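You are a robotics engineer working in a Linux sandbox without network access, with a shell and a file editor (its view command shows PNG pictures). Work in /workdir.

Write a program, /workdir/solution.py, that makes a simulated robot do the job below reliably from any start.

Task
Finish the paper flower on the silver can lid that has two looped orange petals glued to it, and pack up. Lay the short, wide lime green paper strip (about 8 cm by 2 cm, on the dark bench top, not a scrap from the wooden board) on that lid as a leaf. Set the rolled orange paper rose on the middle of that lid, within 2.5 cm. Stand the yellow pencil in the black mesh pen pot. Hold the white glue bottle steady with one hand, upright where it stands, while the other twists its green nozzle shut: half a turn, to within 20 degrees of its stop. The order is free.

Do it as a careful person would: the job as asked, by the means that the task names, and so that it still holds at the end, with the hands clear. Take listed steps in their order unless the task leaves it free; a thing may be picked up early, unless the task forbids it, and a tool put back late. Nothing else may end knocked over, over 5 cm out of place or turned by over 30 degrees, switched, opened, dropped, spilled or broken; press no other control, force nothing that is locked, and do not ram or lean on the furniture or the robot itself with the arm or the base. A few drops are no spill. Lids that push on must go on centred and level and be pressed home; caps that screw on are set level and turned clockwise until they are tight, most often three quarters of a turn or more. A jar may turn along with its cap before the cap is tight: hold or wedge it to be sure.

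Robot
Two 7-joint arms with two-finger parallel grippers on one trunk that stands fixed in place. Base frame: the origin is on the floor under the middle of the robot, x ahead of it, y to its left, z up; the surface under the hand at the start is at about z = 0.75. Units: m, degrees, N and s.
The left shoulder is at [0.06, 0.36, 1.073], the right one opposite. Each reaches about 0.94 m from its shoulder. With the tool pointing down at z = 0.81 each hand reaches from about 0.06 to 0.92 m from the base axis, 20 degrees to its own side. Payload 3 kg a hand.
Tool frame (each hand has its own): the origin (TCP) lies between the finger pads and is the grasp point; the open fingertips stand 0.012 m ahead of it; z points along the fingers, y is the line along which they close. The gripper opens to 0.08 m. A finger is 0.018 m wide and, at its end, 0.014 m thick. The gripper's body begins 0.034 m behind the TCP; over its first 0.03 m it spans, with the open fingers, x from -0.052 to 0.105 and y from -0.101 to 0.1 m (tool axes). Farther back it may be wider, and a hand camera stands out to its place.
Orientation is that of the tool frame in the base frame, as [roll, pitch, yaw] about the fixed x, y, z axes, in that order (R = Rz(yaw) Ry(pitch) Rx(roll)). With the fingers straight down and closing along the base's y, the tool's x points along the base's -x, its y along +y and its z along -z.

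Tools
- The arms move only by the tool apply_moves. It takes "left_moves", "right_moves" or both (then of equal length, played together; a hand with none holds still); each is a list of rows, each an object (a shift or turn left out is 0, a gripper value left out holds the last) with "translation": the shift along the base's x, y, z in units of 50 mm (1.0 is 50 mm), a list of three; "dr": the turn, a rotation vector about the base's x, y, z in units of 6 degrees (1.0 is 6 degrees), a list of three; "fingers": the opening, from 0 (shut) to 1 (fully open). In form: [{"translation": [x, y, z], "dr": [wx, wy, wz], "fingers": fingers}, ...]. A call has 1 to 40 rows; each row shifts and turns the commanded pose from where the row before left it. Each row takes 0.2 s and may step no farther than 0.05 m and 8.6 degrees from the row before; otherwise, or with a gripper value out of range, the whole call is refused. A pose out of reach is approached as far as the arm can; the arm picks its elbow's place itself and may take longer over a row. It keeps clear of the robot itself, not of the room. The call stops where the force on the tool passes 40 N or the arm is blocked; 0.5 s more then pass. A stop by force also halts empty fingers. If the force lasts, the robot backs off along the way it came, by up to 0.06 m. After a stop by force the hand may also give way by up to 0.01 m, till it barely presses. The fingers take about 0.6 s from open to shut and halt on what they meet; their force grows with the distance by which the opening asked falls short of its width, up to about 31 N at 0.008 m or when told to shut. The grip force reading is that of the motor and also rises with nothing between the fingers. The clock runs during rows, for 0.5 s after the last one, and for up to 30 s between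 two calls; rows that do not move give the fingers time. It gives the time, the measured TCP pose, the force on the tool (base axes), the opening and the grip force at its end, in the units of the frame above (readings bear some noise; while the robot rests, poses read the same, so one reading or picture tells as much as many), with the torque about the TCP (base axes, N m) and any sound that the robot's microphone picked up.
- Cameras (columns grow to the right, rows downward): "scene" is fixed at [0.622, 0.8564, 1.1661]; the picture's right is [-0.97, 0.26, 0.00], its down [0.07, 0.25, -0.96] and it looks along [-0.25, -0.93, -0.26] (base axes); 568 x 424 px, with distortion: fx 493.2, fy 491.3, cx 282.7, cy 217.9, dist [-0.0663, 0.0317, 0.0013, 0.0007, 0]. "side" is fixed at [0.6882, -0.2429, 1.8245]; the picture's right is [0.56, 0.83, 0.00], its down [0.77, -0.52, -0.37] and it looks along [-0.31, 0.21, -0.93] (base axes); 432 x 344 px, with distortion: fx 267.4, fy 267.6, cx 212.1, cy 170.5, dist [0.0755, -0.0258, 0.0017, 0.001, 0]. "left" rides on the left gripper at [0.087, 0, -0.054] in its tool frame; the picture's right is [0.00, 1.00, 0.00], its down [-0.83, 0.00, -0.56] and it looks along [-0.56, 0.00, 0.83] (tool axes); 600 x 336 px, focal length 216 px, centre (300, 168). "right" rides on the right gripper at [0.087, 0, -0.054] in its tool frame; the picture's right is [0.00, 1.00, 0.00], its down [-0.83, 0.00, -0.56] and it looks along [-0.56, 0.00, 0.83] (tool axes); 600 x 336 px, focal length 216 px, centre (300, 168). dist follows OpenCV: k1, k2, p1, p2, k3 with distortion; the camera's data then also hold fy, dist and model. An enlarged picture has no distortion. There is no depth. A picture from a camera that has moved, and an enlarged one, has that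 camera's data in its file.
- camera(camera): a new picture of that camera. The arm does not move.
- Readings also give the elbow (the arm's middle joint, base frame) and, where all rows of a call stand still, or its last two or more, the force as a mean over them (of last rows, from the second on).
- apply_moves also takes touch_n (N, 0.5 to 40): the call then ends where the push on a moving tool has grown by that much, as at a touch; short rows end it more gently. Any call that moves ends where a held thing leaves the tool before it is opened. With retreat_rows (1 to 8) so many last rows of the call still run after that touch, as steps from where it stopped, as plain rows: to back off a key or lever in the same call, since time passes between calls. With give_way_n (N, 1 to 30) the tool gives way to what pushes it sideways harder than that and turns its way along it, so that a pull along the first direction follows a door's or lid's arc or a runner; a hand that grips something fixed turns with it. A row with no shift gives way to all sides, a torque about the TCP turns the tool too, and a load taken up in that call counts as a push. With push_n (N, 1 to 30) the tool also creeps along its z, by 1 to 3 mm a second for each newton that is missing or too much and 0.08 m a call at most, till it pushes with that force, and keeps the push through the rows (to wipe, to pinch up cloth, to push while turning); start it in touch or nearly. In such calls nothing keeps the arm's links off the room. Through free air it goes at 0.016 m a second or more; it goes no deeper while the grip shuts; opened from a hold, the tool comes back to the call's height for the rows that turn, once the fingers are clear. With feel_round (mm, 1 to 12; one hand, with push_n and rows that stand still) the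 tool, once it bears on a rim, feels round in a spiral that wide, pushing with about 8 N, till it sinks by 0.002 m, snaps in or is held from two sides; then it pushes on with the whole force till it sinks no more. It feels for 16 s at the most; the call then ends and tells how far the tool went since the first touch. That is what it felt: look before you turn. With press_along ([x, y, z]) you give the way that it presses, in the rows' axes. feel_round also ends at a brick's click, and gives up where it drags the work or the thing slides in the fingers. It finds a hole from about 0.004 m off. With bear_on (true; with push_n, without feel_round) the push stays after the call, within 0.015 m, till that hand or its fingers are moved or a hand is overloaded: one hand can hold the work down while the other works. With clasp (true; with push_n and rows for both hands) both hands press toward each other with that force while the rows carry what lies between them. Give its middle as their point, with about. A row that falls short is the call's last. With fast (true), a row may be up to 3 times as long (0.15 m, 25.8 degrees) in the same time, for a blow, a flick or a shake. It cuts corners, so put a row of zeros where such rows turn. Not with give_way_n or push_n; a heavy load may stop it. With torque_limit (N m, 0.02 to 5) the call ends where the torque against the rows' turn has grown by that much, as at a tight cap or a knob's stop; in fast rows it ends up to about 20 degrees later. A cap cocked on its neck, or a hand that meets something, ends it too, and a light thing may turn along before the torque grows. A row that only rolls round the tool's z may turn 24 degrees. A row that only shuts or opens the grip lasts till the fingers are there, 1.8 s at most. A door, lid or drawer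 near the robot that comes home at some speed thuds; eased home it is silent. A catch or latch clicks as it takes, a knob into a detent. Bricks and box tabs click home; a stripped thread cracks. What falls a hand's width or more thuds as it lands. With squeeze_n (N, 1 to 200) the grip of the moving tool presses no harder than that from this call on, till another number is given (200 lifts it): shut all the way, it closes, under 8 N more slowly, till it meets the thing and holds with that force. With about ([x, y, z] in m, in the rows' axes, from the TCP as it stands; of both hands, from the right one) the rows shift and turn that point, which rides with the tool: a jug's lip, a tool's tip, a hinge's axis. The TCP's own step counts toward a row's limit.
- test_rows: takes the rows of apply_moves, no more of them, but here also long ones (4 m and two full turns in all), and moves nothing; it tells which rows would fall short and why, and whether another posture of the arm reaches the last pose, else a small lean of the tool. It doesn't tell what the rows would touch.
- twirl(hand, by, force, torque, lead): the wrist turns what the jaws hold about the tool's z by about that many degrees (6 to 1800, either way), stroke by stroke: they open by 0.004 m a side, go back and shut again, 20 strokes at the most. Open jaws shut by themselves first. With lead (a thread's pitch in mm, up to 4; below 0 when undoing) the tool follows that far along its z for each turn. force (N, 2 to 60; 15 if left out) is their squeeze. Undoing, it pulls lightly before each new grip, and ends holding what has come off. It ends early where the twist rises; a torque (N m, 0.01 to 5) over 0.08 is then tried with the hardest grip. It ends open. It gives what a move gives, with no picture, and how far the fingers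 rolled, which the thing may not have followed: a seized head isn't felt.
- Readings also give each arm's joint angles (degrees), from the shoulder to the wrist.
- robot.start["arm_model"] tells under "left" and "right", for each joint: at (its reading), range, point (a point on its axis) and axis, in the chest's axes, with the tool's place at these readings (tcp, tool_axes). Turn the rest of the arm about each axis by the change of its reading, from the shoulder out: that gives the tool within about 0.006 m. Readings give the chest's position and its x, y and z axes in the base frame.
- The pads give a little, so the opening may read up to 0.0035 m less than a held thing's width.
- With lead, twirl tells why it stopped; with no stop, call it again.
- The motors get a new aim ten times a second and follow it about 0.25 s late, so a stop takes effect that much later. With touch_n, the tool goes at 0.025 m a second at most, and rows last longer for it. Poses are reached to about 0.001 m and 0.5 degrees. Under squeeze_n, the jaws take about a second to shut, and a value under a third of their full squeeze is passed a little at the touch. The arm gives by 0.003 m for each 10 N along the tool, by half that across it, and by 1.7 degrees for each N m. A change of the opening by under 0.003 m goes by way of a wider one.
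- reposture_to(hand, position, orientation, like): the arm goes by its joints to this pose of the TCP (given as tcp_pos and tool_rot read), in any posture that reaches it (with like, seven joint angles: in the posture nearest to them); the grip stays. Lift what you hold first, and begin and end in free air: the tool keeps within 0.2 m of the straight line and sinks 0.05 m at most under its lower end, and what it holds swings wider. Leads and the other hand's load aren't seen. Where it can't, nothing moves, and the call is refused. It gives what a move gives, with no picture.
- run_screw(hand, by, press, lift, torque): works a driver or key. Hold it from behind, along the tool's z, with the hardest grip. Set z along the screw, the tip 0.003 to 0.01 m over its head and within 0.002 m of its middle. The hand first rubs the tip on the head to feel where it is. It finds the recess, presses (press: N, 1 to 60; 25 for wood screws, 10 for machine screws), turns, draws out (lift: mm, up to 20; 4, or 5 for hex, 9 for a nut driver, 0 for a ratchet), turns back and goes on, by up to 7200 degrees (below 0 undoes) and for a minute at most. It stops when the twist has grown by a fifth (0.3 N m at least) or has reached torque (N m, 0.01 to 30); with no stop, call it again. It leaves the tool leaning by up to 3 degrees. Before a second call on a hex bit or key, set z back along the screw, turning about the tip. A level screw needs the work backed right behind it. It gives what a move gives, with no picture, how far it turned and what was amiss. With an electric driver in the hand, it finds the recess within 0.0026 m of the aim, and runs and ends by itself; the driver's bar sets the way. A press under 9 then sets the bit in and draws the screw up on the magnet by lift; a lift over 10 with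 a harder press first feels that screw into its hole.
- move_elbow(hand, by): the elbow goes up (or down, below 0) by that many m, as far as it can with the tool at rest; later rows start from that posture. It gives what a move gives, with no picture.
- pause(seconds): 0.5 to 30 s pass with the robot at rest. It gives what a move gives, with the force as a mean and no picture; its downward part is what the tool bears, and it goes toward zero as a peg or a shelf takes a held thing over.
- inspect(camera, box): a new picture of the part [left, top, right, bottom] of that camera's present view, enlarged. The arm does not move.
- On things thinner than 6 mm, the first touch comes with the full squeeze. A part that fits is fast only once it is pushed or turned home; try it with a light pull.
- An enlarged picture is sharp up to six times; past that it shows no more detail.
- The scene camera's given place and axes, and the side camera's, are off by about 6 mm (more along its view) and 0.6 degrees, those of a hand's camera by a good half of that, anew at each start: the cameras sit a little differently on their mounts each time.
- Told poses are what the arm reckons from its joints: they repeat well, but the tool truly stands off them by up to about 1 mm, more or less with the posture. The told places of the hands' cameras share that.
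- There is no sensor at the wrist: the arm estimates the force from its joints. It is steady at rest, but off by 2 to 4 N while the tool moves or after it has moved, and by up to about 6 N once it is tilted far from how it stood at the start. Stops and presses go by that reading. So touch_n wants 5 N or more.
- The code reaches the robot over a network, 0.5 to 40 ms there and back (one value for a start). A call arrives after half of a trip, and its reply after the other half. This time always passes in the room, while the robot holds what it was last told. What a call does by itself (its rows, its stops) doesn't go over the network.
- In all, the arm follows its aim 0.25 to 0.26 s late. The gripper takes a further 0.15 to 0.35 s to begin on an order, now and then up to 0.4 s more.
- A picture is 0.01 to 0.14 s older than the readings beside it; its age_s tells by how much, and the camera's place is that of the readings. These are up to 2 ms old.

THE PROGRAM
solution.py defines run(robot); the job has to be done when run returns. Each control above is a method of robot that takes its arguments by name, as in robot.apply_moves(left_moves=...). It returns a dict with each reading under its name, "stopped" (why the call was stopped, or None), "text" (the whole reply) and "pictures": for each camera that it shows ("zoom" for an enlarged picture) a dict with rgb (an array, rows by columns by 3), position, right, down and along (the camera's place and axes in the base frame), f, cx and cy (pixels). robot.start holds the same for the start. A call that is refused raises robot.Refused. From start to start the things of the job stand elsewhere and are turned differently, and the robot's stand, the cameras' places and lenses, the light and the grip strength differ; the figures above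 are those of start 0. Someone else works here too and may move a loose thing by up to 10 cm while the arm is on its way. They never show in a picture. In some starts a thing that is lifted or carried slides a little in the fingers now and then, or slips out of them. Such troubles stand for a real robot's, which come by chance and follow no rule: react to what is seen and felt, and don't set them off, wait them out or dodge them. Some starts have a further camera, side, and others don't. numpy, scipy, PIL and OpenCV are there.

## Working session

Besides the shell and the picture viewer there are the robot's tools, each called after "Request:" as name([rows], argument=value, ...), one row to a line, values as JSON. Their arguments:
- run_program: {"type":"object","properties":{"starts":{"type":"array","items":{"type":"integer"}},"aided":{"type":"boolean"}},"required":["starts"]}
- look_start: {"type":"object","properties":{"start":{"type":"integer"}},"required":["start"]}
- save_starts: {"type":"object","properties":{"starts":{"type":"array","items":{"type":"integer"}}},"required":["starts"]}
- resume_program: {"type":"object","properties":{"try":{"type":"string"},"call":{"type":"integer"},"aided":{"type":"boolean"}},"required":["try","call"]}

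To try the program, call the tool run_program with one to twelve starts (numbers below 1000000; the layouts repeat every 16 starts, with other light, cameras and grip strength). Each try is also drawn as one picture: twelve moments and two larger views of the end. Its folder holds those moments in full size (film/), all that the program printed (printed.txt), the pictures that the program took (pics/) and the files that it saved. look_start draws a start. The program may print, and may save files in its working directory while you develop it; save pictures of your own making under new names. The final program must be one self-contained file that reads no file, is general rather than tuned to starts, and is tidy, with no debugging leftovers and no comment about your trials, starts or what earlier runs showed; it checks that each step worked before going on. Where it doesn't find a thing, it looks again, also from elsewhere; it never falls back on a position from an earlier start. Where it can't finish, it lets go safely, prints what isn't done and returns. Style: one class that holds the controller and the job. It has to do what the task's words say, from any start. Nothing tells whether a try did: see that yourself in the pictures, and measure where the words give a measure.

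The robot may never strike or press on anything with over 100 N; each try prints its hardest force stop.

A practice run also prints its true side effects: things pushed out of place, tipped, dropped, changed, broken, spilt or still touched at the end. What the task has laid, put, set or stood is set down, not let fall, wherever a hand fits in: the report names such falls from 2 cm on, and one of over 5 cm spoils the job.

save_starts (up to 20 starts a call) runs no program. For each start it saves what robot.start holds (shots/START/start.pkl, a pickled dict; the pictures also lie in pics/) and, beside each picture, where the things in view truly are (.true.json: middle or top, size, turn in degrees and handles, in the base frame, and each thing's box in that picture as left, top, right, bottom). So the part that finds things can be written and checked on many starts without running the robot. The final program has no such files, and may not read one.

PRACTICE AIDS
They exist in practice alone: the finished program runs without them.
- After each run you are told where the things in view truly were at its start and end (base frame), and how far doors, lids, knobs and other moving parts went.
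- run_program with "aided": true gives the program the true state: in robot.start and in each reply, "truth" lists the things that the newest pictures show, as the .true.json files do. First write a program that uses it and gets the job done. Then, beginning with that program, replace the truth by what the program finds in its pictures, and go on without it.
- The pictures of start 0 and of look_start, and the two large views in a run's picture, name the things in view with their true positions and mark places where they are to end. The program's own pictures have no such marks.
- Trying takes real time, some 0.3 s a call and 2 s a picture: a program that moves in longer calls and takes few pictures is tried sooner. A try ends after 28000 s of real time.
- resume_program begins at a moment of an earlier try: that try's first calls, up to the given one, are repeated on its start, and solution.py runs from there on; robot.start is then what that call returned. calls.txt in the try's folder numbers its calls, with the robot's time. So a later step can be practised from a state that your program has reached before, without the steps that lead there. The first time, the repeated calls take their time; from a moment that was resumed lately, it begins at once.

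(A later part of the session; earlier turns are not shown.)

```bash
cd /workdir; cat > summ.py <<'E'
import json,glob,pickle,sys
for s in sys.argv[1:]:
    T={}
    vis={}
    for f in sorted(glob.glob(f'shots/{s}/pics/*.true.json')):
        for t in json.load(open(f))['things']:
            T[t['name']]=t
            vis.setdefault(t['name'],[]).append(f.split('_')[-1].split('.')[0])
    d=pickle.load(open(f'shots/{s}/start.pkl','rb'))
    print('==',s,d['left_tcp_pos'],d['right_tcp_pos'],d['left_tool_rot'],d['right_tool_rot'],{c:(p['rgb'].shape,round(p['f']),p['position'].round(2).tolist()) for c,p in d['pictures'].items()})
    for n,t in T.items():
        print('  ',n,t['centre'],t.get('size'),t.get('yaw'),t.get('foot_top_z'),t.get('corners',''),t.get('now',''),t.get('shut_open',''),vis[n])
E
python3 summ.py $(seq 0 15)
```

```text
== 0 [0.3324, 0.0492, 1.1543] [0.4722, -0.3874, 1.1648] [180.0, 0.0, -180.0] [180.0, 0.0, 179.9] {'scene': ((424, 568, 3), 493, [0.62, 0.86, 1.17]), 'right': ((336, 600, 3), 216, [0.39, -0.39, 1.22]), 'left': ((336, 600, 3), 216, [0.25, 0.05, 1.21]), 'side': ((344, 432, 3), 267, [0.69, -0.24, 1.82])}
   paper strip [0.48, -0.25, 0.75] None None None [[0.522, -0.242, 0.75], [0.439, -0.239, 0.75], [0.438, -0.259, 0.75], [0.521, -0.261, 0.75]]   ['left', 'right', 'scene', 'side']
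   can lid with two petals [0.759, -0.169, 0.791] [0.093, 0.093, 0.002] -90.0 [0.79, 0.792]    ['left', 'right', 'scene', 'side']
   paper rose [0.729, -0.002, 0.801] [0.053, 0.054, 0.023] -21.0 [0.79, 0.813]    ['left', 'right', 'scene', 'side']
   pencil [0.371, -0.004, 0.753] [0.17, 0.007, 0.006] -61.0 [0.75, 0.756]    ['left', 'right', 'scene', 'side']
   pen pot [0.463, 0.284, 0.799] [0.08, 0.08, 0.098] 138.0 [0.75, 0.848]    ['left', 'right', 'scene', 'side']
   glue bottle [0.45, -0.311, 0.808] [0.054, 0.028, 0.116] -116.0 [0.75, 0.866]    ['left', 'right', 'scene', 'side']
   glue nozzle [0.45, -0.311, 0.879] None None None  180.0 [0.0, 180.0] ['left', 'right', 'scene', 'side']
   glue bottle collar [0.45, -0.311, 0.861] [0.028, 0.028, 0.017] -116.0 [0.852, 0.869]    ['left', 'right', 'scene', 'side']
== 1 [0.4605, 0.3744, 1.1471] [0.4826, -0.0478, 1.2176] [180.0, 0.0, 180.0] [180.0, 0.0, 180.0] {'scene': ((424, 568, 3), 425, [0.98, -0.57, 1.15]), 'right': ((336, 600, 3), 216, [0.4, -0.05, 1.27]), 'left': ((336, 600, 3), 216, [0.37, 0.37, 1.2]), 'side': ((344, 432, 3), 332, [0.14, 0.24, 1.86])}
   paper strip [0.43, -0.15, 0.75] None None None [[0.472, -0.142, 0.75], [0.389, -0.139, 0.75], [0.388, -0.158, 0.75], [0.471, -0.161, 0.75]]   ['left', 'right', 'scene', 'side']
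   can lid with two petals [0.71, -0.069, 0.791] [0.093, 0.093, 0.002] -90.0 [0.79, 0.792]    ['left', 'right', 'scene', 'side']
   paper rose [0.658, 0.1, 0.801] [0.053, 0.054, 0.023] 75.0 [0.79, 0.813]    ['left', 'right', 'scene', 'side']
   pencil [0.45, 0.176, 0.753] [0.17, 0.007, 0.006] 3.0 [0.75, 0.756]    ['left', 'right', 'scene', 'side']
   pen pot [0.251, 0.227, 0.799] [0.08, 0.08, 0.098] 166.0 [0.75, 0.848]    ['left', 'right', 'scene', 'side']
   glue bottle [0.347, 0.111, 0.808] [0.054, 0.028, 0.116] 52.0 [0.75, 0.866]    ['left', 'right', 'scene', 'side']
   glue nozzle [0.347, 0.111, 0.879] None None None  180.0 [0.0, 180.0] ['left', 'right', 'scene', 'side']
   hot glue stick [0.581, 0.488, 0.884] None None None  0.0 [0.0, 0.044] ['left', 'right', 'scene', 'side']
   glue gun switch [0.62, 0.495, 0.907] None None None  0.0 [0.0, 0.012] ['left', 'right', 'scene', 'side']
   glue gun [0.671, 0.504, 0.838] [0.142, 0.044, 0.131] 10.0 [0.772, 0.903]    ['left', 'right', 'scene', 'side']
   glue gun trigger [0.666, 0.503, 0.849] None None None  -0.0 [0.0, 0.01] ['left', 'right', 'scene', 'side']
   glue bottle collar [0.347, 0.111, 0.861] [0.028, 0.028, 0.017] 52.0 [0.852, 0.869]    ['left', 'right', 'scene', 'side']
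   paper scrap [0.674, 0.25, 0.79] None None None [[0.679, 0.236, 0.79], [0.683, 0.262, 0.79], [0.664, 0.257, 0.79], [0.679, 0.236, 0.79]]   ['left', 'right', 'scene', 'side']
   tassel stand [0.722, 0.217, 0.838] [0.09, 0.093, 0.096] -90.0 [0.79, 0.886]    ['left', 'right', 'scene', 'side']
   battery pack [0.65, 0.5, 0.761] [0.092, 0.056, 0.022] 10.0 [0.75, 0.772]    ['left', 'right', 'scene', 'side']
== 2 [0.4648, 0.2269, 1.2263] [0.5444, -0.2155, 1.1411] [180.0, 0.0, 180.0] [-180.0, 0.0, 179.9] {'scene': ((424, 568, 3), 540, [0.83, 0.85, 1.12]), 'right': ((336, 600, 3), 216, [0.46, -0.21, 1.2]), 'left': ((336, 600, 3), 216, [0.38, 0.23, 1.28]), 'side': ((344, 432, 3), 329, [0.03, 0.01, 1.83])}
   paper strip [0.78, -0.264, 0.792] None None None [[0.816, -0.241, 0.79], [0.802, -0.227, 0.79], [0.744, -0.287, 0.794], [0.758, -0.3, 0.794]]   ['left', 'left', 'left', 'right', 'right', 'right', 'scene', 'scene', 'scene', 'side', 'side', 'side']
   can lid with two petals [0.71, -0.119, 0.791] [0.093, 0.093, 0.002] -90.0 [0.79, 0.792]    ['left', 'right', 'scene', 'side']
   paper rose [0.68, 0.054, 0.801] [0.053, 0.054, 0.023] 28.0 [0.79, 0.813]    ['left', 'right', 'scene', 'side']
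   pencil [0.27, -0.063, 0.753] [0.17, 0.007, 0.006] -51.0 [0.75, 0.756]    ['left', 'right', 'scene', 'side']
   pen pot [0.288, 0.283, 0.799] [0.08, 0.08, 0.098] -166.0 [0.75, 0.848]    ['left', 'right', 'scene', 'side']
   glue bottle [0.564, 0.01, 0.808] [0.054, 0.028, 0.116] -102.0 [0.75, 0.866]    ['left', 'right', 'scene', 'side']
   glue nozzle [0.564, 0.01, 0.879] None None None  180.0 [0.0, 180.0] ['left', 'right', 'scene', 'side']
   glue bottle collar [0.564, 0.01, 0.861] [0.028, 0.028, 0.017] -102.0 [0.852, 0.869]    ['left', 'right', 'scene', 'side']
   paper sheet [0.62, -0.22, 0.751] None None None [[0.671, -0.108, 0.75], [0.59, -0.108, 0.75], [0.567, -0.329, 0.751], [0.654, -0.335, 0.751]]   ['left', 'right', 'scene', 'side']
   ruler [0.735, -0.204, 0.791] [0.31, 0.03, 0.002] -121.0 [0.79, 0.792]    ['left', 'right', 'scene', 'side']
   paper petal [0.744, -0.094, 0.801] None None None [[0.762, -0.094, 0.804], [0.753, -0.078, 0.804], [0.725, -0.094, 0.792], [0.734, -0.111, 0.793]]   ['left', 'left', 'right', 'right', 'scene', 'scene', 'side', 'side']
   glue gun switch [0.62, 0.445, 0.907] None None None  0.0 [0.0, 0.012] ['left', 'right', 'scene', 'side']
   hot glue stick [0.581, 0.438, 0.884] None None None  0.0 [0.0, 0.044] ['left', 'right', 'scene', 'side']
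== 3 [0.6004, 0.1386, 1.1655] [0.5125, -0.3215, 1.2382] [-180.0, 0.0, 180.0] [-180.0, 0.0, 179.9] {'scene': ((424, 568, 3), 435, [0.98, -0.71, 1.17]), 'right': ((336, 600, 3), 216, [0.43, -0.32, 1.29]), 'left': ((336, 600, 3), 216, [0.51, 0.14, 1.22]), 'side': ((344, 432, 3), 282, [0.65, -0.15, 1.83])}
   paper strip [0.43, -0.2, 0.75] None None None [[0.472, -0.192, 0.75], [0.389, -0.189, 0.75], [0.388, -0.208, 0.75], [0.471, -0.211, 0.75]]   ['left', 'right', 'scene', 'side']
   can lid with two petals [0.71, -0.119, 0.791] [0.093, 0.093, 0.002] -90.0 [0.79, 0.792]    ['left', 'right', 'scene', 'side']
   paper rose [0.652, 0.076, 0.801] [0.053, 0.054, 0.023] -97.0 [0.79, 0.813]    ['left', 'right', 'scene', 'side']
   pencil [0.46, -0.064, 0.753] [0.17, 0.007, 0.006] 117.0 [0.75, 0.756]    ['left', 'right', 'scene', 'side']
   pen pot [0.255, 0.073, 0.799] [0.08, 0.08, 0.098] -28.0 [0.75, 0.848]    ['left', 'right', 'scene', 'side']
   glue bottle [0.234, -0.074, 0.808] [0.054, 0.028, 0.116] -73.0 [0.75, 0.866]    ['left', 'right', 'scene', 'side']
   glue nozzle [0.234, -0.074, 0.879] None None None  180.0 [0.0, 180.0] ['left', 'right', 'scene', 'side']
   tassel stand [0.722, 0.167, 0.838] [0.09, 0.093, 0.096] -90.0 [0.79, 0.886]    ['left', 'right', 'scene', 'side']
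   paper scrap [0.813, 0.213, 0.79] None None None [[0.85, 0.2, 0.79], [0.848, 0.238, 0.79], [0.78, 0.23, 0.79], [0.775, 0.183, 0.79]]   ['left', 'left', 'left', 'left', 'right', 'right', 'right', 'right', 'scene', 'scene', 'scene', 'scene', 'side', 'side', 'side', 'side']
   glue gun switch [0.62, 0.445, 0.907] None None None  0.0 [0.0, 0.012] ['left', 'right', 'scene', 'side']
   paper basket [0.822, 0.148, 0.832] [0.112, 0.112, 0.084] -110.0 [0.79, 0.874]    ['left', 'right', 'scene', 'side']
   hot glue stick [0.581, 0.438, 0.884] None None None  0.0 [0.0, 0.044] ['left', 'right', 'scene', 'side']
   long thin paper offcut [0.783, 0.023, 0.79] None None None [[0.818, -0.07, 0.79], [0.751, 0.117, 0.79], [0.747, 0.115, 0.79], [0.814, -0.071, 0.79]]   ['left', 'right', 'scene', 'side']
== 4 [0.5308, 0.1165, 1.1634] [0.4366, -0.2784, 1.162] [-180.0, 0.1, -180.0] [180.0, 0.0, 180.0] {'scene': ((424, 568, 3), 536, [0.6, 0.87, 1.12]), 'right': ((336, 600, 3), 216, [0.35, -0.28, 1.22]), 'left': ((336, 600, 3), 216, [0.44, 0.12, 1.22]), 'side': ((344, 432, 3), 458, [0.53, 0.11, 2.19])}
   paper strip [0.429, -0.2, 0.75] None None None [[0.471, -0.207, 0.75], [0.47, -0.188, 0.75], [0.387, -0.194, 0.75], [0.388, -0.213, 0.75]]   ['left', 'right', 'scene', 'side']
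   can lid with two petals [0.709, -0.119, 0.791] [0.093, 0.093, 0.002] -90.0 [0.79, 0.792]    ['left', 'right', 'scene', 'side']
   paper rose [0.685, 0.063, 0.801] [0.053, 0.054, 0.023] 128.0 [0.79, 0.813]    ['left', 'right', 'scene', 'side']
   pencil [0.294, -0.046, 0.753] [0.17, 0.007, 0.006] -160.0 [0.75, 0.756]    ['left', 'right', 'scene', 'side']
   pen pot [0.459, 0.274, 0.799] [0.08, 0.08, 0.098] -68.0 [0.75, 0.848]    ['left', 'right', 'scene', 'side']
   glue bottle [0.446, -0.226, 0.808] [0.054, 0.028, 0.116] -118.0 [0.75, 0.866]    ['left', 'right', 'scene', 'side']
   glue nozzle [0.446, -0.226, 0.879] None None None  180.0 [0.0, 180.0] ['left', 'right', 'scene', 'side']
   glue bottle collar [0.446, -0.226, 0.861] [0.028, 0.028, 0.017] -118.0 [0.853, 0.87]    ['left', 'right', 'scene', 'side']
   tassel stand [0.722, 0.167, 0.838] [0.09, 0.093, 0.096] -90.0 [0.79, 0.886]    ['left', 'right', 'scene', 'side']
   paper scrap [0.692, 0.175, 0.79] None None None [[0.714, 0.217, 0.79], [0.684, 0.211, 0.79], [0.673, 0.141, 0.79], [0.698, 0.133, 0.79]]   ['left', 'left', 'right', 'right', 'scene', 'scene', 'side', 'side']
   glue gun switch [0.621, 0.445, 0.907] None None None  0.0 [0.0, 0.012] ['left', 'right', 'scene', 'side']
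   hot glue stick [0.581, 0.438, 0.884] None None None  0.0 [0.0, 0.044] ['left', 'right', 'scene', 'side']
   paper basket [0.822, 0.148, 0.832] [0.112, 0.112, 0.084] -110.0 [0.79, 0.874]    ['left', 'right', 'scene', 'side']
== 5 [0.5144, 0.1696, 1.1493] [0.5184, -0.2761, 1.1982] [180.0, 0.0, 180.0] [180.0, 0.0, 180.0] {'scene': ((424, 568, 3), 519, [0.51, -0.84, 1.25]), 'right': ((336, 600, 3), 216, [0.43, -0.28, 1.25]), 'left': ((336, 600, 3), 216, [0.43, 0.17, 1.2]), 'side': ((344, 432, 3), 325, [0.12, 0.01, 1.76])}
   paper strip [0.48, -0.15, 0.75] None None None [[0.522, -0.142, 0.75], [0.439, -0.139, 0.75], [0.438, -0.159, 0.75], [0.521, -0.161, 0.75]]   ['left', 'right', 'scene', 'side']
   can lid with two petals [0.759, -0.069, 0.791] [0.093, 0.093, 0.002] -90.0 [0.79, 0.792]    ['left', 'right', 'scene', 'side']
   paper rose [0.717, 0.041, 0.801] [0.053, 0.054, 0.023] -18.0 [0.79, 0.813]    ['left', 'right', 'scene', 'side']
   pencil [0.349, -0.005, 0.753] [0.17, 0.007, 0.006] 121.0 [0.75, 0.756]    ['left', 'right', 'scene', 'side']
   pen pot [0.382, 0.156, 0.799] [0.08, 0.08, 0.098] -142.0 [0.75, 0.848]    ['left', 'right', 'scene', 'side']
   glue bottle [0.522, -0.021, 0.808] [0.054, 0.028, 0.116] 34.0 [0.75, 0.866]    ['left', 'right', 'scene', 'side']
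   glue nozzle [0.522, -0.021, 0.879] None None None  180.0 [0.0, 180.0] ['left', 'right', 'scene', 'side']
   glue bottle collar [0.522, -0.021, 0.861] [0.028, 0.028, 0.017] 34.0 [0.852, 0.869]    ['left', 'right', 'scene', 'side']
   tassel stand [0.772, 0.217, 0.838] [0.09, 0.093, 0.096] -90.0 [0.79, 0.886]    ['left', 'right', 'scene', 'side']
   paper scrap [0.742, 0.225, 0.79] None None None [[0.764, 0.266, 0.79], [0.734, 0.261, 0.79], [0.723, 0.191, 0.79], [0.748, 0.183, 0.79]]   ['left', 'left', 'right', 'right', 'scene', 'scene', 'side', 'side']
   hot glue stick [0.631, 0.488, 0.884] None None None  0.0 [0.0, 0.044] ['left', 'right', 'scene', 'side']
   glue gun switch [0.671, 0.495, 0.907] None None None  0.0 [0.0, 0.012] ['left', 'right', 'scene', 'side']
== 6 [0.6086, 0.2014, 1.1523] [0.4775, -0.2109, 1.1605] [180.0, 0.0, -180.0] [180.0, 0.0, 180.0] {'scene': ((424, 568, 3), 512, [0.95, 0.6, 1.27]), 'right': ((336, 600, 3), 216, [0.39, -0.21, 1.21]), 'left': ((336, 600, 3), 216, [0.52, 0.2, 1.21]), 'side': ((344, 432, 3), 411, [0.34, 0.14, 1.84])}
   paper strip [0.43, -0.25, 0.75] None None None [[0.472, -0.242, 0.75], [0.389, -0.239, 0.75], [0.388, -0.259, 0.75], [0.471, -0.261, 0.75]]   ['left', 'right', 'scene', 'side']
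   can lid with two petals [0.709, -0.169, 0.791] [0.093, 0.093, 0.002] -90.0 [0.79, 0.792]    ['left', 'right', 'scene', 'side']
   paper rose [0.649, -0.075, 0.801] [0.053, 0.054, 0.023] -8.0 [0.79, 0.813]    ['left', 'right', 'scene', 'side']
   pencil [0.274, -0.07, 0.753] [0.17, 0.007, 0.006] 134.0 [0.75, 0.756]    ['left', 'right', 'scene', 'side']
   pen pot [0.314, 0.097, 0.799] [0.08, 0.08, 0.098] 135.0 [0.75, 0.848]    ['left', 'right', 'scene', 'side']
   glue bottle [0.497, 0.008, 0.808] [0.054, 0.028, 0.116] -107.0 [0.75, 0.866]    ['left', 'right', 'scene', 'side']
   glue nozzle [0.497, 0.008, 0.879] None None None  180.0 [0.0, 180.0] ['left', 'right', 'scene', 'side']
   glue gun switch [0.621, 0.395, 0.907] None None None  0.0 [0.0, 0.012] ['left', 'right', 'scene', 'side']
   hot glue stick [0.581, 0.388, 0.884] None None None  0.0 [0.0, 0.044] ['left', 'right', 'scene', 'side']
   tassel stand [0.722, 0.117, 0.838] [0.09, 0.093, 0.096] -90.0 [0.79, 0.886]    ['left', 'right', 'scene', 'side']
   glue bottle collar [0.497, 0.008, 0.861] [0.028, 0.028, 0.017] -107.0 [0.852, 0.869]    ['left', 'right', 'scene', 'side']
   glue gun [0.671, 0.404, 0.838] [0.142, 0.044, 0.131] 10.0 [0.772, 0.903]    ['left', 'right', 'scene', 'side']
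   glue gun trigger [0.666, 0.403, 0.849] None None None  -0.0 [0.0, 0.01] ['left', 'right', 'scene', 'side']
   paper scrap [0.768, 0.156, 0.79] None None None [[0.778, 0.178, 0.79], [0.763, 0.176, 0.79], [0.76, 0.141, 0.79], [0.773, 0.13, 0.79]]   ['left', 'left', 'left', 'right', 'right', 'right', 'scene', 'scene', 'scene', 'side', 'side', 'side']
== 7 [0.5611, 0.2301, 1.1744] [0.4725, -0.2511, 1.2229] [180.0, 0.1, -180.0] [180.0, -0.1, 179.9] {'scene': ((424, 568, 3), 452, [0.75, -0.79, 1.34]), 'right': ((336, 600, 3), 216, [0.39, -0.25, 1.28]), 'left': ((336, 600, 3), 216, [0.47, 0.23, 1.23]), 'side': ((344, 432, 3), 298, [0.17, 0.13, 1.85])}
   paper strip [0.48, -0.25, 0.75] None None None [[0.522, -0.242, 0.75], [0.439, -0.239, 0.75], [0.438, -0.259, 0.75], [0.521, -0.261, 0.75]]   ['left', 'right', 'scene', 'side']
   can lid with two petals [0.759, -0.169, 0.791] [0.093, 0.093, 0.002] -90.0 [0.79, 0.792]    ['left', 'right', 'scene', 'side']
   paper rose [0.749, -0.027, 0.801] [0.053, 0.054, 0.023] 71.0 [0.79, 0.813]    ['left', 'right', 'scene', 'side']
   pencil [0.308, -0.189, 0.753] [0.17, 0.007, 0.006] -120.0 [0.75, 0.756]    ['left', 'right', 'scene', 'side']
   pen pot [0.354, 0.195, 0.799] [0.08, 0.08, 0.098] -133.0 [0.75, 0.848]    ['left', 'right', 'scene', 'side']
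   glue bottle [0.613, 0.009, 0.808] [0.054, 0.028, 0.116] 162.0 [0.75, 0.866]    ['left', 'right', 'scene', 'side']
   glue nozzle [0.613, 0.009, 0.879] None None None  180.0 [0.0, 180.0] ['left', 'right', 'scene', 'side']
   glue gun switch [0.671, 0.395, 0.907] None None None  0.0 [0.0, 0.012] ['left', 'right', 'scene', 'side']
   hot glue stick [0.631, 0.388, 0.884] None None None  0.0 [0.0, 0.044] ['left', 'right', 'scene', 'side']
   glue bottle collar [0.613, 0.009, 0.861] [0.028, 0.028, 0.017] 162.0 [0.852, 0.869]    ['left', 'right', 'scene', 'side']
< truncated lines 107-122 >
...1] [0.31, 0.03, 0.002] -121.0 [0.79, 0.792]    ['left', 'right', 'scene', 'side']
   paper petal [0.744, -0.044, 0.801] None None None [[0.762, -0.044, 0.804], [0.753, -0.028, 0.804], [0.725, -0.044, 0.792], [0.734, -0.061, 0.793]]   ['left', 'left', 'right', 'right', 'scene', 'scene', 'side', 'side']
== 9 [0.5825, 0.1811, 1.1325] [0.5267, -0.3376, 1.2107] [180.0, 0.0, 180.0] [-180.0, -0.1, -180.0] {'scene': ((424, 568, 3), 540, [0.17, -1.21, 1.38]), 'right': ((336, 600, 3), 216, [0.44, -0.34, 1.26]), 'left': ((336, 600, 3), 216, [0.5, 0.18, 1.19]), 'side': ((344, 432, 3), 402, [0.37, -0.03, 1.86])}
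   paper strip [0.48, -0.2, 0.75] None None None [[0.522, -0.192, 0.75], [0.439, -0.189, 0.75], [0.438, -0.209, 0.75], [0.521, -0.211, 0.75]]   ['left', 'right', 'scene', 'side']
   can lid with two petals [0.759, -0.119, 0.791] [0.093, 0.093, 0.002] -90.0 [0.79, 0.792]    ['left', 'right', 'scene', 'side']
   paper rose [0.745, 0.02, 0.801] [0.053, 0.054, 0.023] 82.0 [0.79, 0.813]    ['left', 'right', 'scene', 'side']
   pencil [0.362, -0.076, 0.753] [0.17, 0.007, 0.006] -18.0 [0.75, 0.756]    ['left', 'right', 'scene', 'side']
   pen pot [0.334, 0.079, 0.799] [0.08, 0.08, 0.098] -10.0 [0.75, 0.848]    ['left', 'right', 'scene', 'side']
   glue bottle [0.557, -0.141, 0.808] [0.054, 0.028, 0.116] -146.0 [0.75, 0.866]    ['left', 'right', 'scene', 'side']
   glue nozzle [0.557, -0.141, 0.879] None None None  180.0 [0.0, 180.0] ['left', 'right', 'scene', 'side']
   glue gun switch [0.671, 0.445, 0.907] None None None  0.0 [0.0, 0.012] ['left', 'right', 'scene', 'side']
   hot glue stick [0.631, 0.438, 0.884] None None None  0.0 [0.0, 0.044] ['left', 'right', 'scene', 'side']
   tassel stand [0.772, 0.167, 0.838] [0.09, 0.093, 0.096] -90.0 [0.79, 0.886]    ['left', 'right', 'scene', 'side']
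   paper scrap [0.818, 0.206, 0.79] None None None [[0.828, 0.228, 0.79], [0.813, 0.226, 0.79], [0.81, 0.191, 0.79], [0.823, 0.18, 0.79]]   ['left', 'left', 'left', 'right', 'right', 'right', 'scene', 'scene', 'scene', 'side', 'side', 'side']
   glue bottle collar [0.557, -0.141, 0.861] [0.028, 0.028, 0.017] -146.0 [0.852, 0.869]    ['left', 'right', 'scene', 'side']
   glue gun [0.721, 0.453, 0.838] [0.142, 0.044, 0.131] 10.0 [0.772, 0.903]    ['left', 'right', 'scene', 'side']
   glue gun trigger [0.716, 0.453, 0.849] None None None  -0.0 [0.0, 0.01] ['left', 'right', 'scene', 'side']
== 10 [0.5544, 0.1741, 1.1831] [0.4348, -0.312, 1.1764] [180.0, 0.0, 180.0] [-180.0, -0.1, 179.9] {'scene': ((424, 568, 3), 540, [0.21, 0.76, 1.16]), 'right': ((336, 600, 3), 216, [0.35, -0.31, 1.23]), 'left': ((336, 600, 3), 216, [0.47, 0.17, 1.24]), 'side': ((344, 432, 3), 372, [0.47, 0.03, 1.83])}
   paper strip [0.43, -0.2, 0.75] None None None [[0.472, -0.192, 0.75], [0.389, -0.189, 0.75], [0.388, -0.208, 0.75], [0.471, -0.211, 0.75]]   ['left', 'right', 'scene', 'side']
   can lid with two petals [0.71, -0.119, 0.791] [0.093, 0.093, 0.002] -90.0 [0.79, 0.792]    ['left', 'right', 'scene', 'side']
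   paper rose [0.665, -0.022, 0.801] [0.053, 0.054, 0.023] -175.0 [0.79, 0.813]    ['left', 'right', 'scene', 'side']
   pencil [0.462, 0.033, 0.753] [0.17, 0.007, 0.006] 124.0 [0.75, 0.756]    ['left', 'right', 'scene', 'side']
   pen pot [0.275, 0.046, 0.799] [0.08, 0.08, 0.098] -10.0 [0.75, 0.848]    ['left', 'right', 'scene', 'side']
   glue bottle [0.49, -0.171, 0.808] [0.054, 0.028, 0.116] 56.0 [0.75, 0.866]    ['left', 'right', 'scene', 'side']
   glue nozzle [0.49, -0.171, 0.879] None None None  180.0 [0.0, 180.0] ['left', 'right', 'scene', 'side']
   glue bottle collar [0.49, -0.171, 0.861] [0.028, 0.028, 0.017] 56.0 [0.852, 0.869]    ['left', 'right', 'scene', 'side']
   glue gun switch [0.62, 0.445, 0.907] None None None  0.0 [0.0, 0.012] ['left', 'right', 'scene', 'side']
   hot glue stick [0.581, 0.438, 0.884] None None None  0.0 [0.0, 0.044] ['left', 'right', 'scene', 'side']
   tassel stand [0.722, 0.167, 0.838] [0.09, 0.093, 0.096] -90.0 [0.79, 0.886]    ['left', 'right', 'scene', 'side']
   paper scrap [0.768, 0.206, 0.79] None None None [[0.777, 0.228, 0.79], [0.762, 0.226, 0.79], [0.76, 0.191, 0.79], [0.773, 0.18, 0.79]]   ['left', 'left', 'left', 'right', 'right', 'right', 'scene', 'scene', 'scene', 'side', 'side', 'side']
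   glue gun [0.671, 0.454, 0.838] [0.142, 0.044, 0.131] 10.0 [0.772, 0.903]    ['left', 'right', 'scene', 'side']
   glue gun trigger [0.666, 0.453, 0.849] None None None  -0.0 [0.0, 0.01] ['left', 'right', 'scene', 'side']
== 11 [0.6114, 0.2035, 1.2222] [0.5352, -0.3072, 1.1929] [-180.0, 0.0, -180.0] [180.0, 0.0, 180.0] {'scene': ((424, 568, 3), 488, [0.1, -0.74, 1.32]), 'right': ((336, 600, 3), 216, [0.45, -0.31, 1.25]), 'left': ((336, 600, 3), 216, [0.52, 0.2, 1.28]), 'side': ((344, 432, 3), 369, [0.36, -0.15, 1.86])}
   paper strip [0.48, -0.2, 0.75] None None None [[0.522, -0.192, 0.75], [0.439, -0.189, 0.75], [0.438, -0.208, 0.75], [0.521, -0.211, 0.75]]   ['left', 'right', 'scene', 'side']
   can lid with two petals [0.76, -0.119, 0.791] [0.093, 0.093, 0.002] -90.0 [0.79, 0.792]    ['left', 'right', 'scene', 'side']
   paper rose [0.694, 0.043, 0.801] [0.053, 0.054, 0.023] -65.0 [0.79, 0.813]    ['left', 'right', 'scene', 'side']
   pencil [0.46, -0.025, 0.753] [0.17, 0.007, 0.006] -95.0 [0.75, 0.756]    ['left', 'right', 'scene', 'side']
   pen pot [0.409, 0.241, 0.799] [0.08, 0.08, 0.098] 177.0 [0.75, 0.848]    ['left', 'right', 'scene', 'side']
   glue bottle [0.549, -0.117, 0.808] [0.054, 0.028, 0.116] -109.0 [0.75, 0.866]    ['left', 'right', 'scene', 'side']
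   glue nozzle [0.549, -0.117, 0.879] None None None  180.0 [0.0, 180.0] ['left', 'right', 'scene', 'side']
   glue bottle collar [0.549, -0.117, 0.861] [0.028, 0.028, 0.017] -109.0 [0.852, 0.869]    ['left', 'right', 'scene', 'side']
   glue gun switch [0.67, 0.445, 0.907] None None None  0.0 [0.0, 0.012] ['left', 'right', 'scene', 'side']
   hot glue stick [0.631, 0.438, 0.884] None None None  0.0 [0.0, 0.044] ['left', 'right', 'scene', 'side']
   tassel stand [0.772, 0.167, 0.838] [0.09, 0.093, 0.096] -90.0 [0.79, 0.886]    ['left', 'right', 'scene', 'side']
   paper scrap [0.724, 0.2, 0.79] None None None [[0.729, 0.186, 0.79], [0.733, 0.212, 0.79], [0.714, 0.207, 0.79], [0.729, 0.186, 0.79]]   ['left', 'right', 'scene', 'side']
== 12 [0.5017, 0.3362, 1.2065] [0.6789, -0.1611, 1.1571] [180.0, 0.0, -179.9] [180.0, 0.0, -180.0] {'scene': ((424, 568, 3), 480, [0.24, -0.79, 1.12]), 'right': ((336, 600, 3), 216, [0.59, -0.16, 1.21]), 'left': ((336, 600, 3), 216, [0.42, 0.34, 1.26]), 'side': ((344, 432, 3), 344, [0.13, -0.11, 1.8])}
   paper strip [0.78, -0.264, 0.792] None None None [[0.816, -0.241, 0.79], [0.802, -0.227, 0.79], [0.744, -0.287, 0.794], [0.758, -0.3, 0.794]]   ['left', 'left', 'left', 'right', 'right', 'right', 'scene', 'scene', 'scene', 'side', 'side', 'side']
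   can lid with two petals [0.709, -0.119, 0.791] [0.093, 0.093, 0.002] -90.0 [0.79, 0.792]    ['left', 'right', 'scene', 'side']
   paper rose [0.641, 0.051, 0.801] [0.053, 0.054, 0.023] -130.0 [0.79, 0.813]    ['left', 'right', 'scene', 'side']
   pencil [0.407, -0.114, 0.753] [0.17, 0.007, 0.006] -34.0 [0.75, 0.756]    ['left', 'right', 'scene', 'side']
   pen pot [0.464, 0.27, 0.799] [0.08, 0.08, 0.098] -93.0 [0.75, 0.848]    ['left', 'right', 'scene', 'side']
   glue bottle [0.349, 0.087, 0.808] [0.054, 0.028, 0.116] 118.0 [0.75, 0.866]    ['left', 'right', 'scene', 'side']
   glue nozzle [0.349, 0.087, 0.879] None None None  180.0 [0.0, 180.0] ['left', 'right', 'scene', 'side']
   glue gun switch [0.621, 0.445, 0.907] None None None  0.0 [0.0, 0.012] ['left', 'right', 'scene', 'side']
   hot glue stick [0.581, 0.438, 0.884] None None None  0.0 [0.0, 0.044] ['left', 'right', 'scene', 'side']
   paper petal [0.744, -0.094, 0.801] None None None [[0.762, -0.094, 0.804], [0.753, -0.078, 0.804], [0.725, -0.094, 0.792], [0.734, -0.111, 0.793]]   ['left', 'left', 'right', 'right', 'scene', 'scene', 'side', 'side']
   ruler [0.735, -0.204, 0.791] [0.31, 0.03, 0.002] -121.0 [0.79, 0.792]    ['left', 'right', 'scene', 'side']
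   zigzag paper strip [0.821, -0.175, 0.799] None None None [[0.833, -0.066, 0.793], [0.817, -0.062, 0.792], [0.774, -0.235, 0.792], [0.856, -0.245, 0.81]]   ['left', 'right', 'scene', 'side']
   paper scrap [0.817, -0.16, 0.79] None None None [[0.83, -0.185, 0.79], [0.823, -0.131, 0.79], [0.806, -0.137, 0.79], [0.811, -0.187, 0.79]]   ['left', 'right', 'scene', 'side']
== 13 [0.4746, 0.3445, 1.1665] [0.6585, -0.1613, 1.1374] [-180.0, 0.0, 179.9] [-180.0, 0.0, -180.0] {'scene': ((424, 568, 3), 456, [0.48, -0.76, 1.28]), 'right': ((336, 600, 3), 216, [0.57, -0.16, 1.19]), 'left': ((336, 600, 3), 216, [0.39, 0.35, 1.22]), 'side': ((344, 432, 3), 384, [0.18, 0.11, 1.85])}
   paper strip [0.78, -0.264, 0.792] None None None [[0.816, -0.241, 0.79], [0.802, -0.227, 0.79], [0.744, -0.287, 0.794], [0.758, -0.3, 0.794]]   ['left', 'left', 'left', 'right', 'right', 'right', 'scene', 'scene', 'scene', 'side', 'side', 'side']
   can lid with two petals [0.709, -0.119, 0.791] [0.093, 0.093, 0.002] -90.0 [0.79, 0.792]    ['left', 'right', 'scene', 'side']
   paper rose [0.678, 0.07, 0.801] [0.053, 0.054, 0.023] -50.0 [0.79, 0.813]    ['left', 'right', 'scene', 'side']
   pencil [0.394, -0.102, 0.753] [0.17, 0.007, 0.006] -81.0 [0.75, 0.756]    ['left', 'right', 'scene', 'side']
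   pen pot [0.422, 0.356, 0.799] [0.08, 0.08, 0.098] 95.0 [0.75, 0.848]    ['left', 'right', 'scene', 'side']
   glue bottle [0.307, 0.121, 0.808] [0.054, 0.028, 0.116] 88.0 [0.75, 0.866]    ['left', 'right', 'scene', 'side']
   glue nozzle [0.307, 0.121, 0.879] None None None  180.0 [0.0, 180.0] ['left', 'right', 'scene', 'side']
   glue gun switch [0.621, 0.445, 0.907] None None None  0.0 [0.0, 0.012] ['left', 'right', 'scene', 'side']
   hot glue stick [0.581, 0.438, 0.884] None None None  0.0 [0.0, 0.044] ['left', 'right', 'scene', 'side']
   paper petal [0.744, -0.094, 0.801] None None None [[0.762, -0.094, 0.804], [0.753, -0.078, 0.804], [0.725, -0.094, 0.792], [0.734, -0.111, 0.793]]   ['left', 'left', 'right', 'right', 'scene', 'scene', 'side', 'side']
   ruler [0.735, -0.204, 0.791] [0.31, 0.03, 0.002] -121.0 [0.79, 0.792]    ['left', 'right', 'scene', 'side']
   zigzag paper strip [0.821, -0.175, 0.799] None None None [[0.833, -0.066, 0.793], [0.817, -0.062, 0.792], [0.774, -0.235, 0.792], [0.856, -0.245, 0.81]]   ['left', 'right', 'scene', 'side']
   glue gun [0.671, 0.454, 0.838] [0.142, 0.044, 0.131] 10.0 [0.772, 0.903]    ['left', 'right', 'scene', 'side']
== 14 [0.5025, 0.1762, 1.2183] [0.6331, -0.2466, 1.1716] [180.0, 0.0, -180.0] [-180.0, 0.0, -180.0] {'scene': ((424, 568, 3), 509, [0.15, -0.85, 1.19]), 'right': ((336, 600, 3), 216, [0.55, -0.25, 1.23]), 'left': ((336, 600, 3), 216, [0.42, 0.18, 1.27]), 'side': ((344, 432, 3), 279, [0.68, -0.07, 1.86])}
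   paper strip [0.83, -0.314, 0.792] None None None [[0.866, -0.291, 0.79], [0.852, -0.277, 0.79], [0.794, -0.337, 0.794], [0.808, -0.35, 0.794]]   ['left', 'left', 'left', 'right', 'right', 'right', 'scene', 'scene', 'scene', 'side', 'side', 'side']
   can lid with two petals [0.759, -0.169, 0.791] [0.093, 0.093, 0.002] -90.0 [0.79, 0.792]    ['left', 'right', 'scene', 'side']
   paper rose [0.719, -0.031, 0.801] [0.053, 0.054, 0.023] -35.0 [0.79, 0.813]    ['left', 'right', 'scene', 'side']
   pencil [0.399, -0.009, 0.753] [0.17, 0.007, 0.006] -101.0 [0.75, 0.756]    ['left', 'right', 'scene', 'side']
   pen pot [0.313, 0.184, 0.799] [0.08, 0.08, 0.098] 64.0 [0.75, 0.848]    ['left', 'right', 'scene', 'side']
   glue bottle [0.616, 0.039, 0.808] [0.054, 0.028, 0.116] -78.0 [0.75, 0.866]    ['left', 'right', 'scene', 'side']
   glue nozzle [0.616, 0.039, 0.879] None None None  180.0 [0.0, 180.0] ['left', 'right', 'scene', 'side']
   glue bottle collar [0.616, 0.039, 0.861] [0.028, 0.028, 0.017] -78.0 [0.852, 0.869]    ['left', 'right', 'scene', 'side']
   ruler [0.785, -0.254, 0.791] [0.31, 0.03, 0.002] -121.0 [0.79, 0.792]    ['left', 'right', 'scene', 'side']
   paper petal [0.794, -0.144, 0.801] None None None [[0.812, -0.144, 0.804], [0.803, -0.128, 0.804], [0.775, -0.144, 0.792], [0.784, -0.161, 0.793]]   ['left', 'left', 'right', 'right', 'scene', 'scene', 'side', 'side']
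   glue gun switch [0.671, 0.395, 0.907] None None None  0.0 [0.0, 0.012] ['left', 'right', 'scene', 'side']
   hot glue stick [0.631, 0.388, 0.884] None None None  0.0 [0.0, 0.044] ['left', 'right', 'scene', 'side']
   paper sheet [0.67, -0.27, 0.751] None None None [[0.721, -0.159, 0.75], [0.64, -0.158, 0.75], [0.617, -0.379, 0.751], [0.704, -0.385, 0.751]]   ['left', 'right', 'scene', 'side']
== 15 [0.6632, 0.2205, 1.2208] [0.5536, -0.2149, 1.1808] [-180.0, 0.0, 180.0] [180.0, 0.0, 180.0] {'scene': ((424, 568, 3), 467, [0.39, -0.88, 1.16]), 'right': ((336, 600, 3), 216, [0.47, -0.21, 1.23]), 'left': ((336, 600, 3), 216, [0.58, 0.22, 1.28]), 'side': ((344, 432, 3), 380, [0.18, 0.26, 1.82])}
   paper strip [0.43, -0.2, 0.75] None None None [[0.472, -0.192, 0.75], [0.389, -0.189, 0.75], [0.388, -0.209, 0.75], [0.471, -0.211, 0.75]]   ['left', 'right', 'scene', 'side']
   can lid with two petals [0.709, -0.119, 0.791] [0.093, 0.093, 0.002] -90.0 [0.79, 0.792]    ['left', 'right', 'scene', 'side']
   paper rose [0.697, 0.071, 0.801] [0.053, 0.054, 0.023] -166.0 [0.79, 0.813]    ['left', 'right', 'scene', 'side']
   pencil [0.259, -0.052, 0.753] [0.17, 0.007, 0.006] 139.0 [0.75, 0.756]    ['left', 'right', 'scene', 'side']
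   pen pot [0.392, -0.069, 0.799] [0.08, 0.08, 0.098] 90.0 [0.75, 0.848]    ['left', 'right', 'scene', 'side']
   glue bottle [0.45, 0.021, 0.808] [0.054, 0.028, 0.116] 122.0 [0.75, 0.866]    ['left', 'right', 'scene', 'side']
   glue nozzle [0.45, 0.021, 0.879] None None None  180.0 [0.0, 180.0] ['left', 'right', 'scene', 'side']
   glue gun switch [0.621, 0.445, 0.907] None None None  0.0 [0.0, 0.012] ['left', 'right', 'scene', 'side']
   hot glue stick [0.581, 0.438, 0.884] None None None  0.0 [0.0, 0.044] ['left', 'right', 'scene', 'side']
   glue bottle collar [0.45, 0.021, 0.861] [0.028, 0.028, 0.017] 122.0 [0.852, 0.869]    ['left', 'right', 'scene', 'side']
   tassel stand [0.722, 0.167, 0.838] [0.09, 0.093, 0.096] -90.0 [0.79, 0.886]    ['left', 'right', 'scene', 'side']
   ruler [0.735, -0.204, 0.791] [0.31, 0.03, 0.002] -121.0 [0.79, 0.792]    ['left', 'right', 'scene', 'side']
   paper scrap [0.692, 0.175, 0.79] None None None [[0.714, 0.217, 0.79], [0.684, 0.211, 0.79], [0.673, 0.141, 0.79], [0.698, 0.133, 0.79]]   ['left', 'left', 'right', 'right', 'scene', 'scene', 'side', 'side']
   paper sheet [0.62, -0.22, 0.751] None None None [[0.671, -0.109, 0.75], [0.59, -0.108, 0.75], [0.567, -0.329, 0.751], [0.654, -0.335, 0.751]]   ['left', 'right', 'scene', 'side']
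   paper basket [0.822, 0.148, 0.832] [0.112, 0.112, 0.084] -110.0 [0.79, 0.874]    ['left', 'right', 'scene', 'side']
```

```bash
cd /workdir; cat > mont.py <<'E'
import sys,cv2,numpy as np
def mont(files,out,cols,w=None,h=None):
    ims=[cv2.imread(f) for f in files]
    w=w or ims[0].shape[1]; h=h or int(ims[0].shape[0]*w/ims[0].shape[1])
    ims=[cv2.resize(i,(w,h),interpolation=cv2.INTER_CUBIC) for i in ims]
    for i,f in zip(ims,files): cv2.putText(i,'/'.join(f.split('/')[-3:]),(3,12),0,0.4,(0,255,255),1)
    while len(ims)%cols: ims.append(np.zeros_like(ims[0]))
    cv2.imwrite(out,np.vstack([np.hstack(ims[i:i+cols]) for i in range(0,len(ims),cols)]))
if __name__=='__main__':
    mont(sys.argv[4:],sys.argv[1],int(sys.argv[2]),int(sys.argv[3]))
E
python3 mont.py /tmp/a.png 3 600 $(for i in $(seq 0 11); do echo shots/$i/pics/000_right.png; done); python3 mont.py /tmp/b.png 3 568 $(for i in $(seq 0 8); do echo shots/$i/pics/000_scene.png; done)
```

```text
(no output)
```

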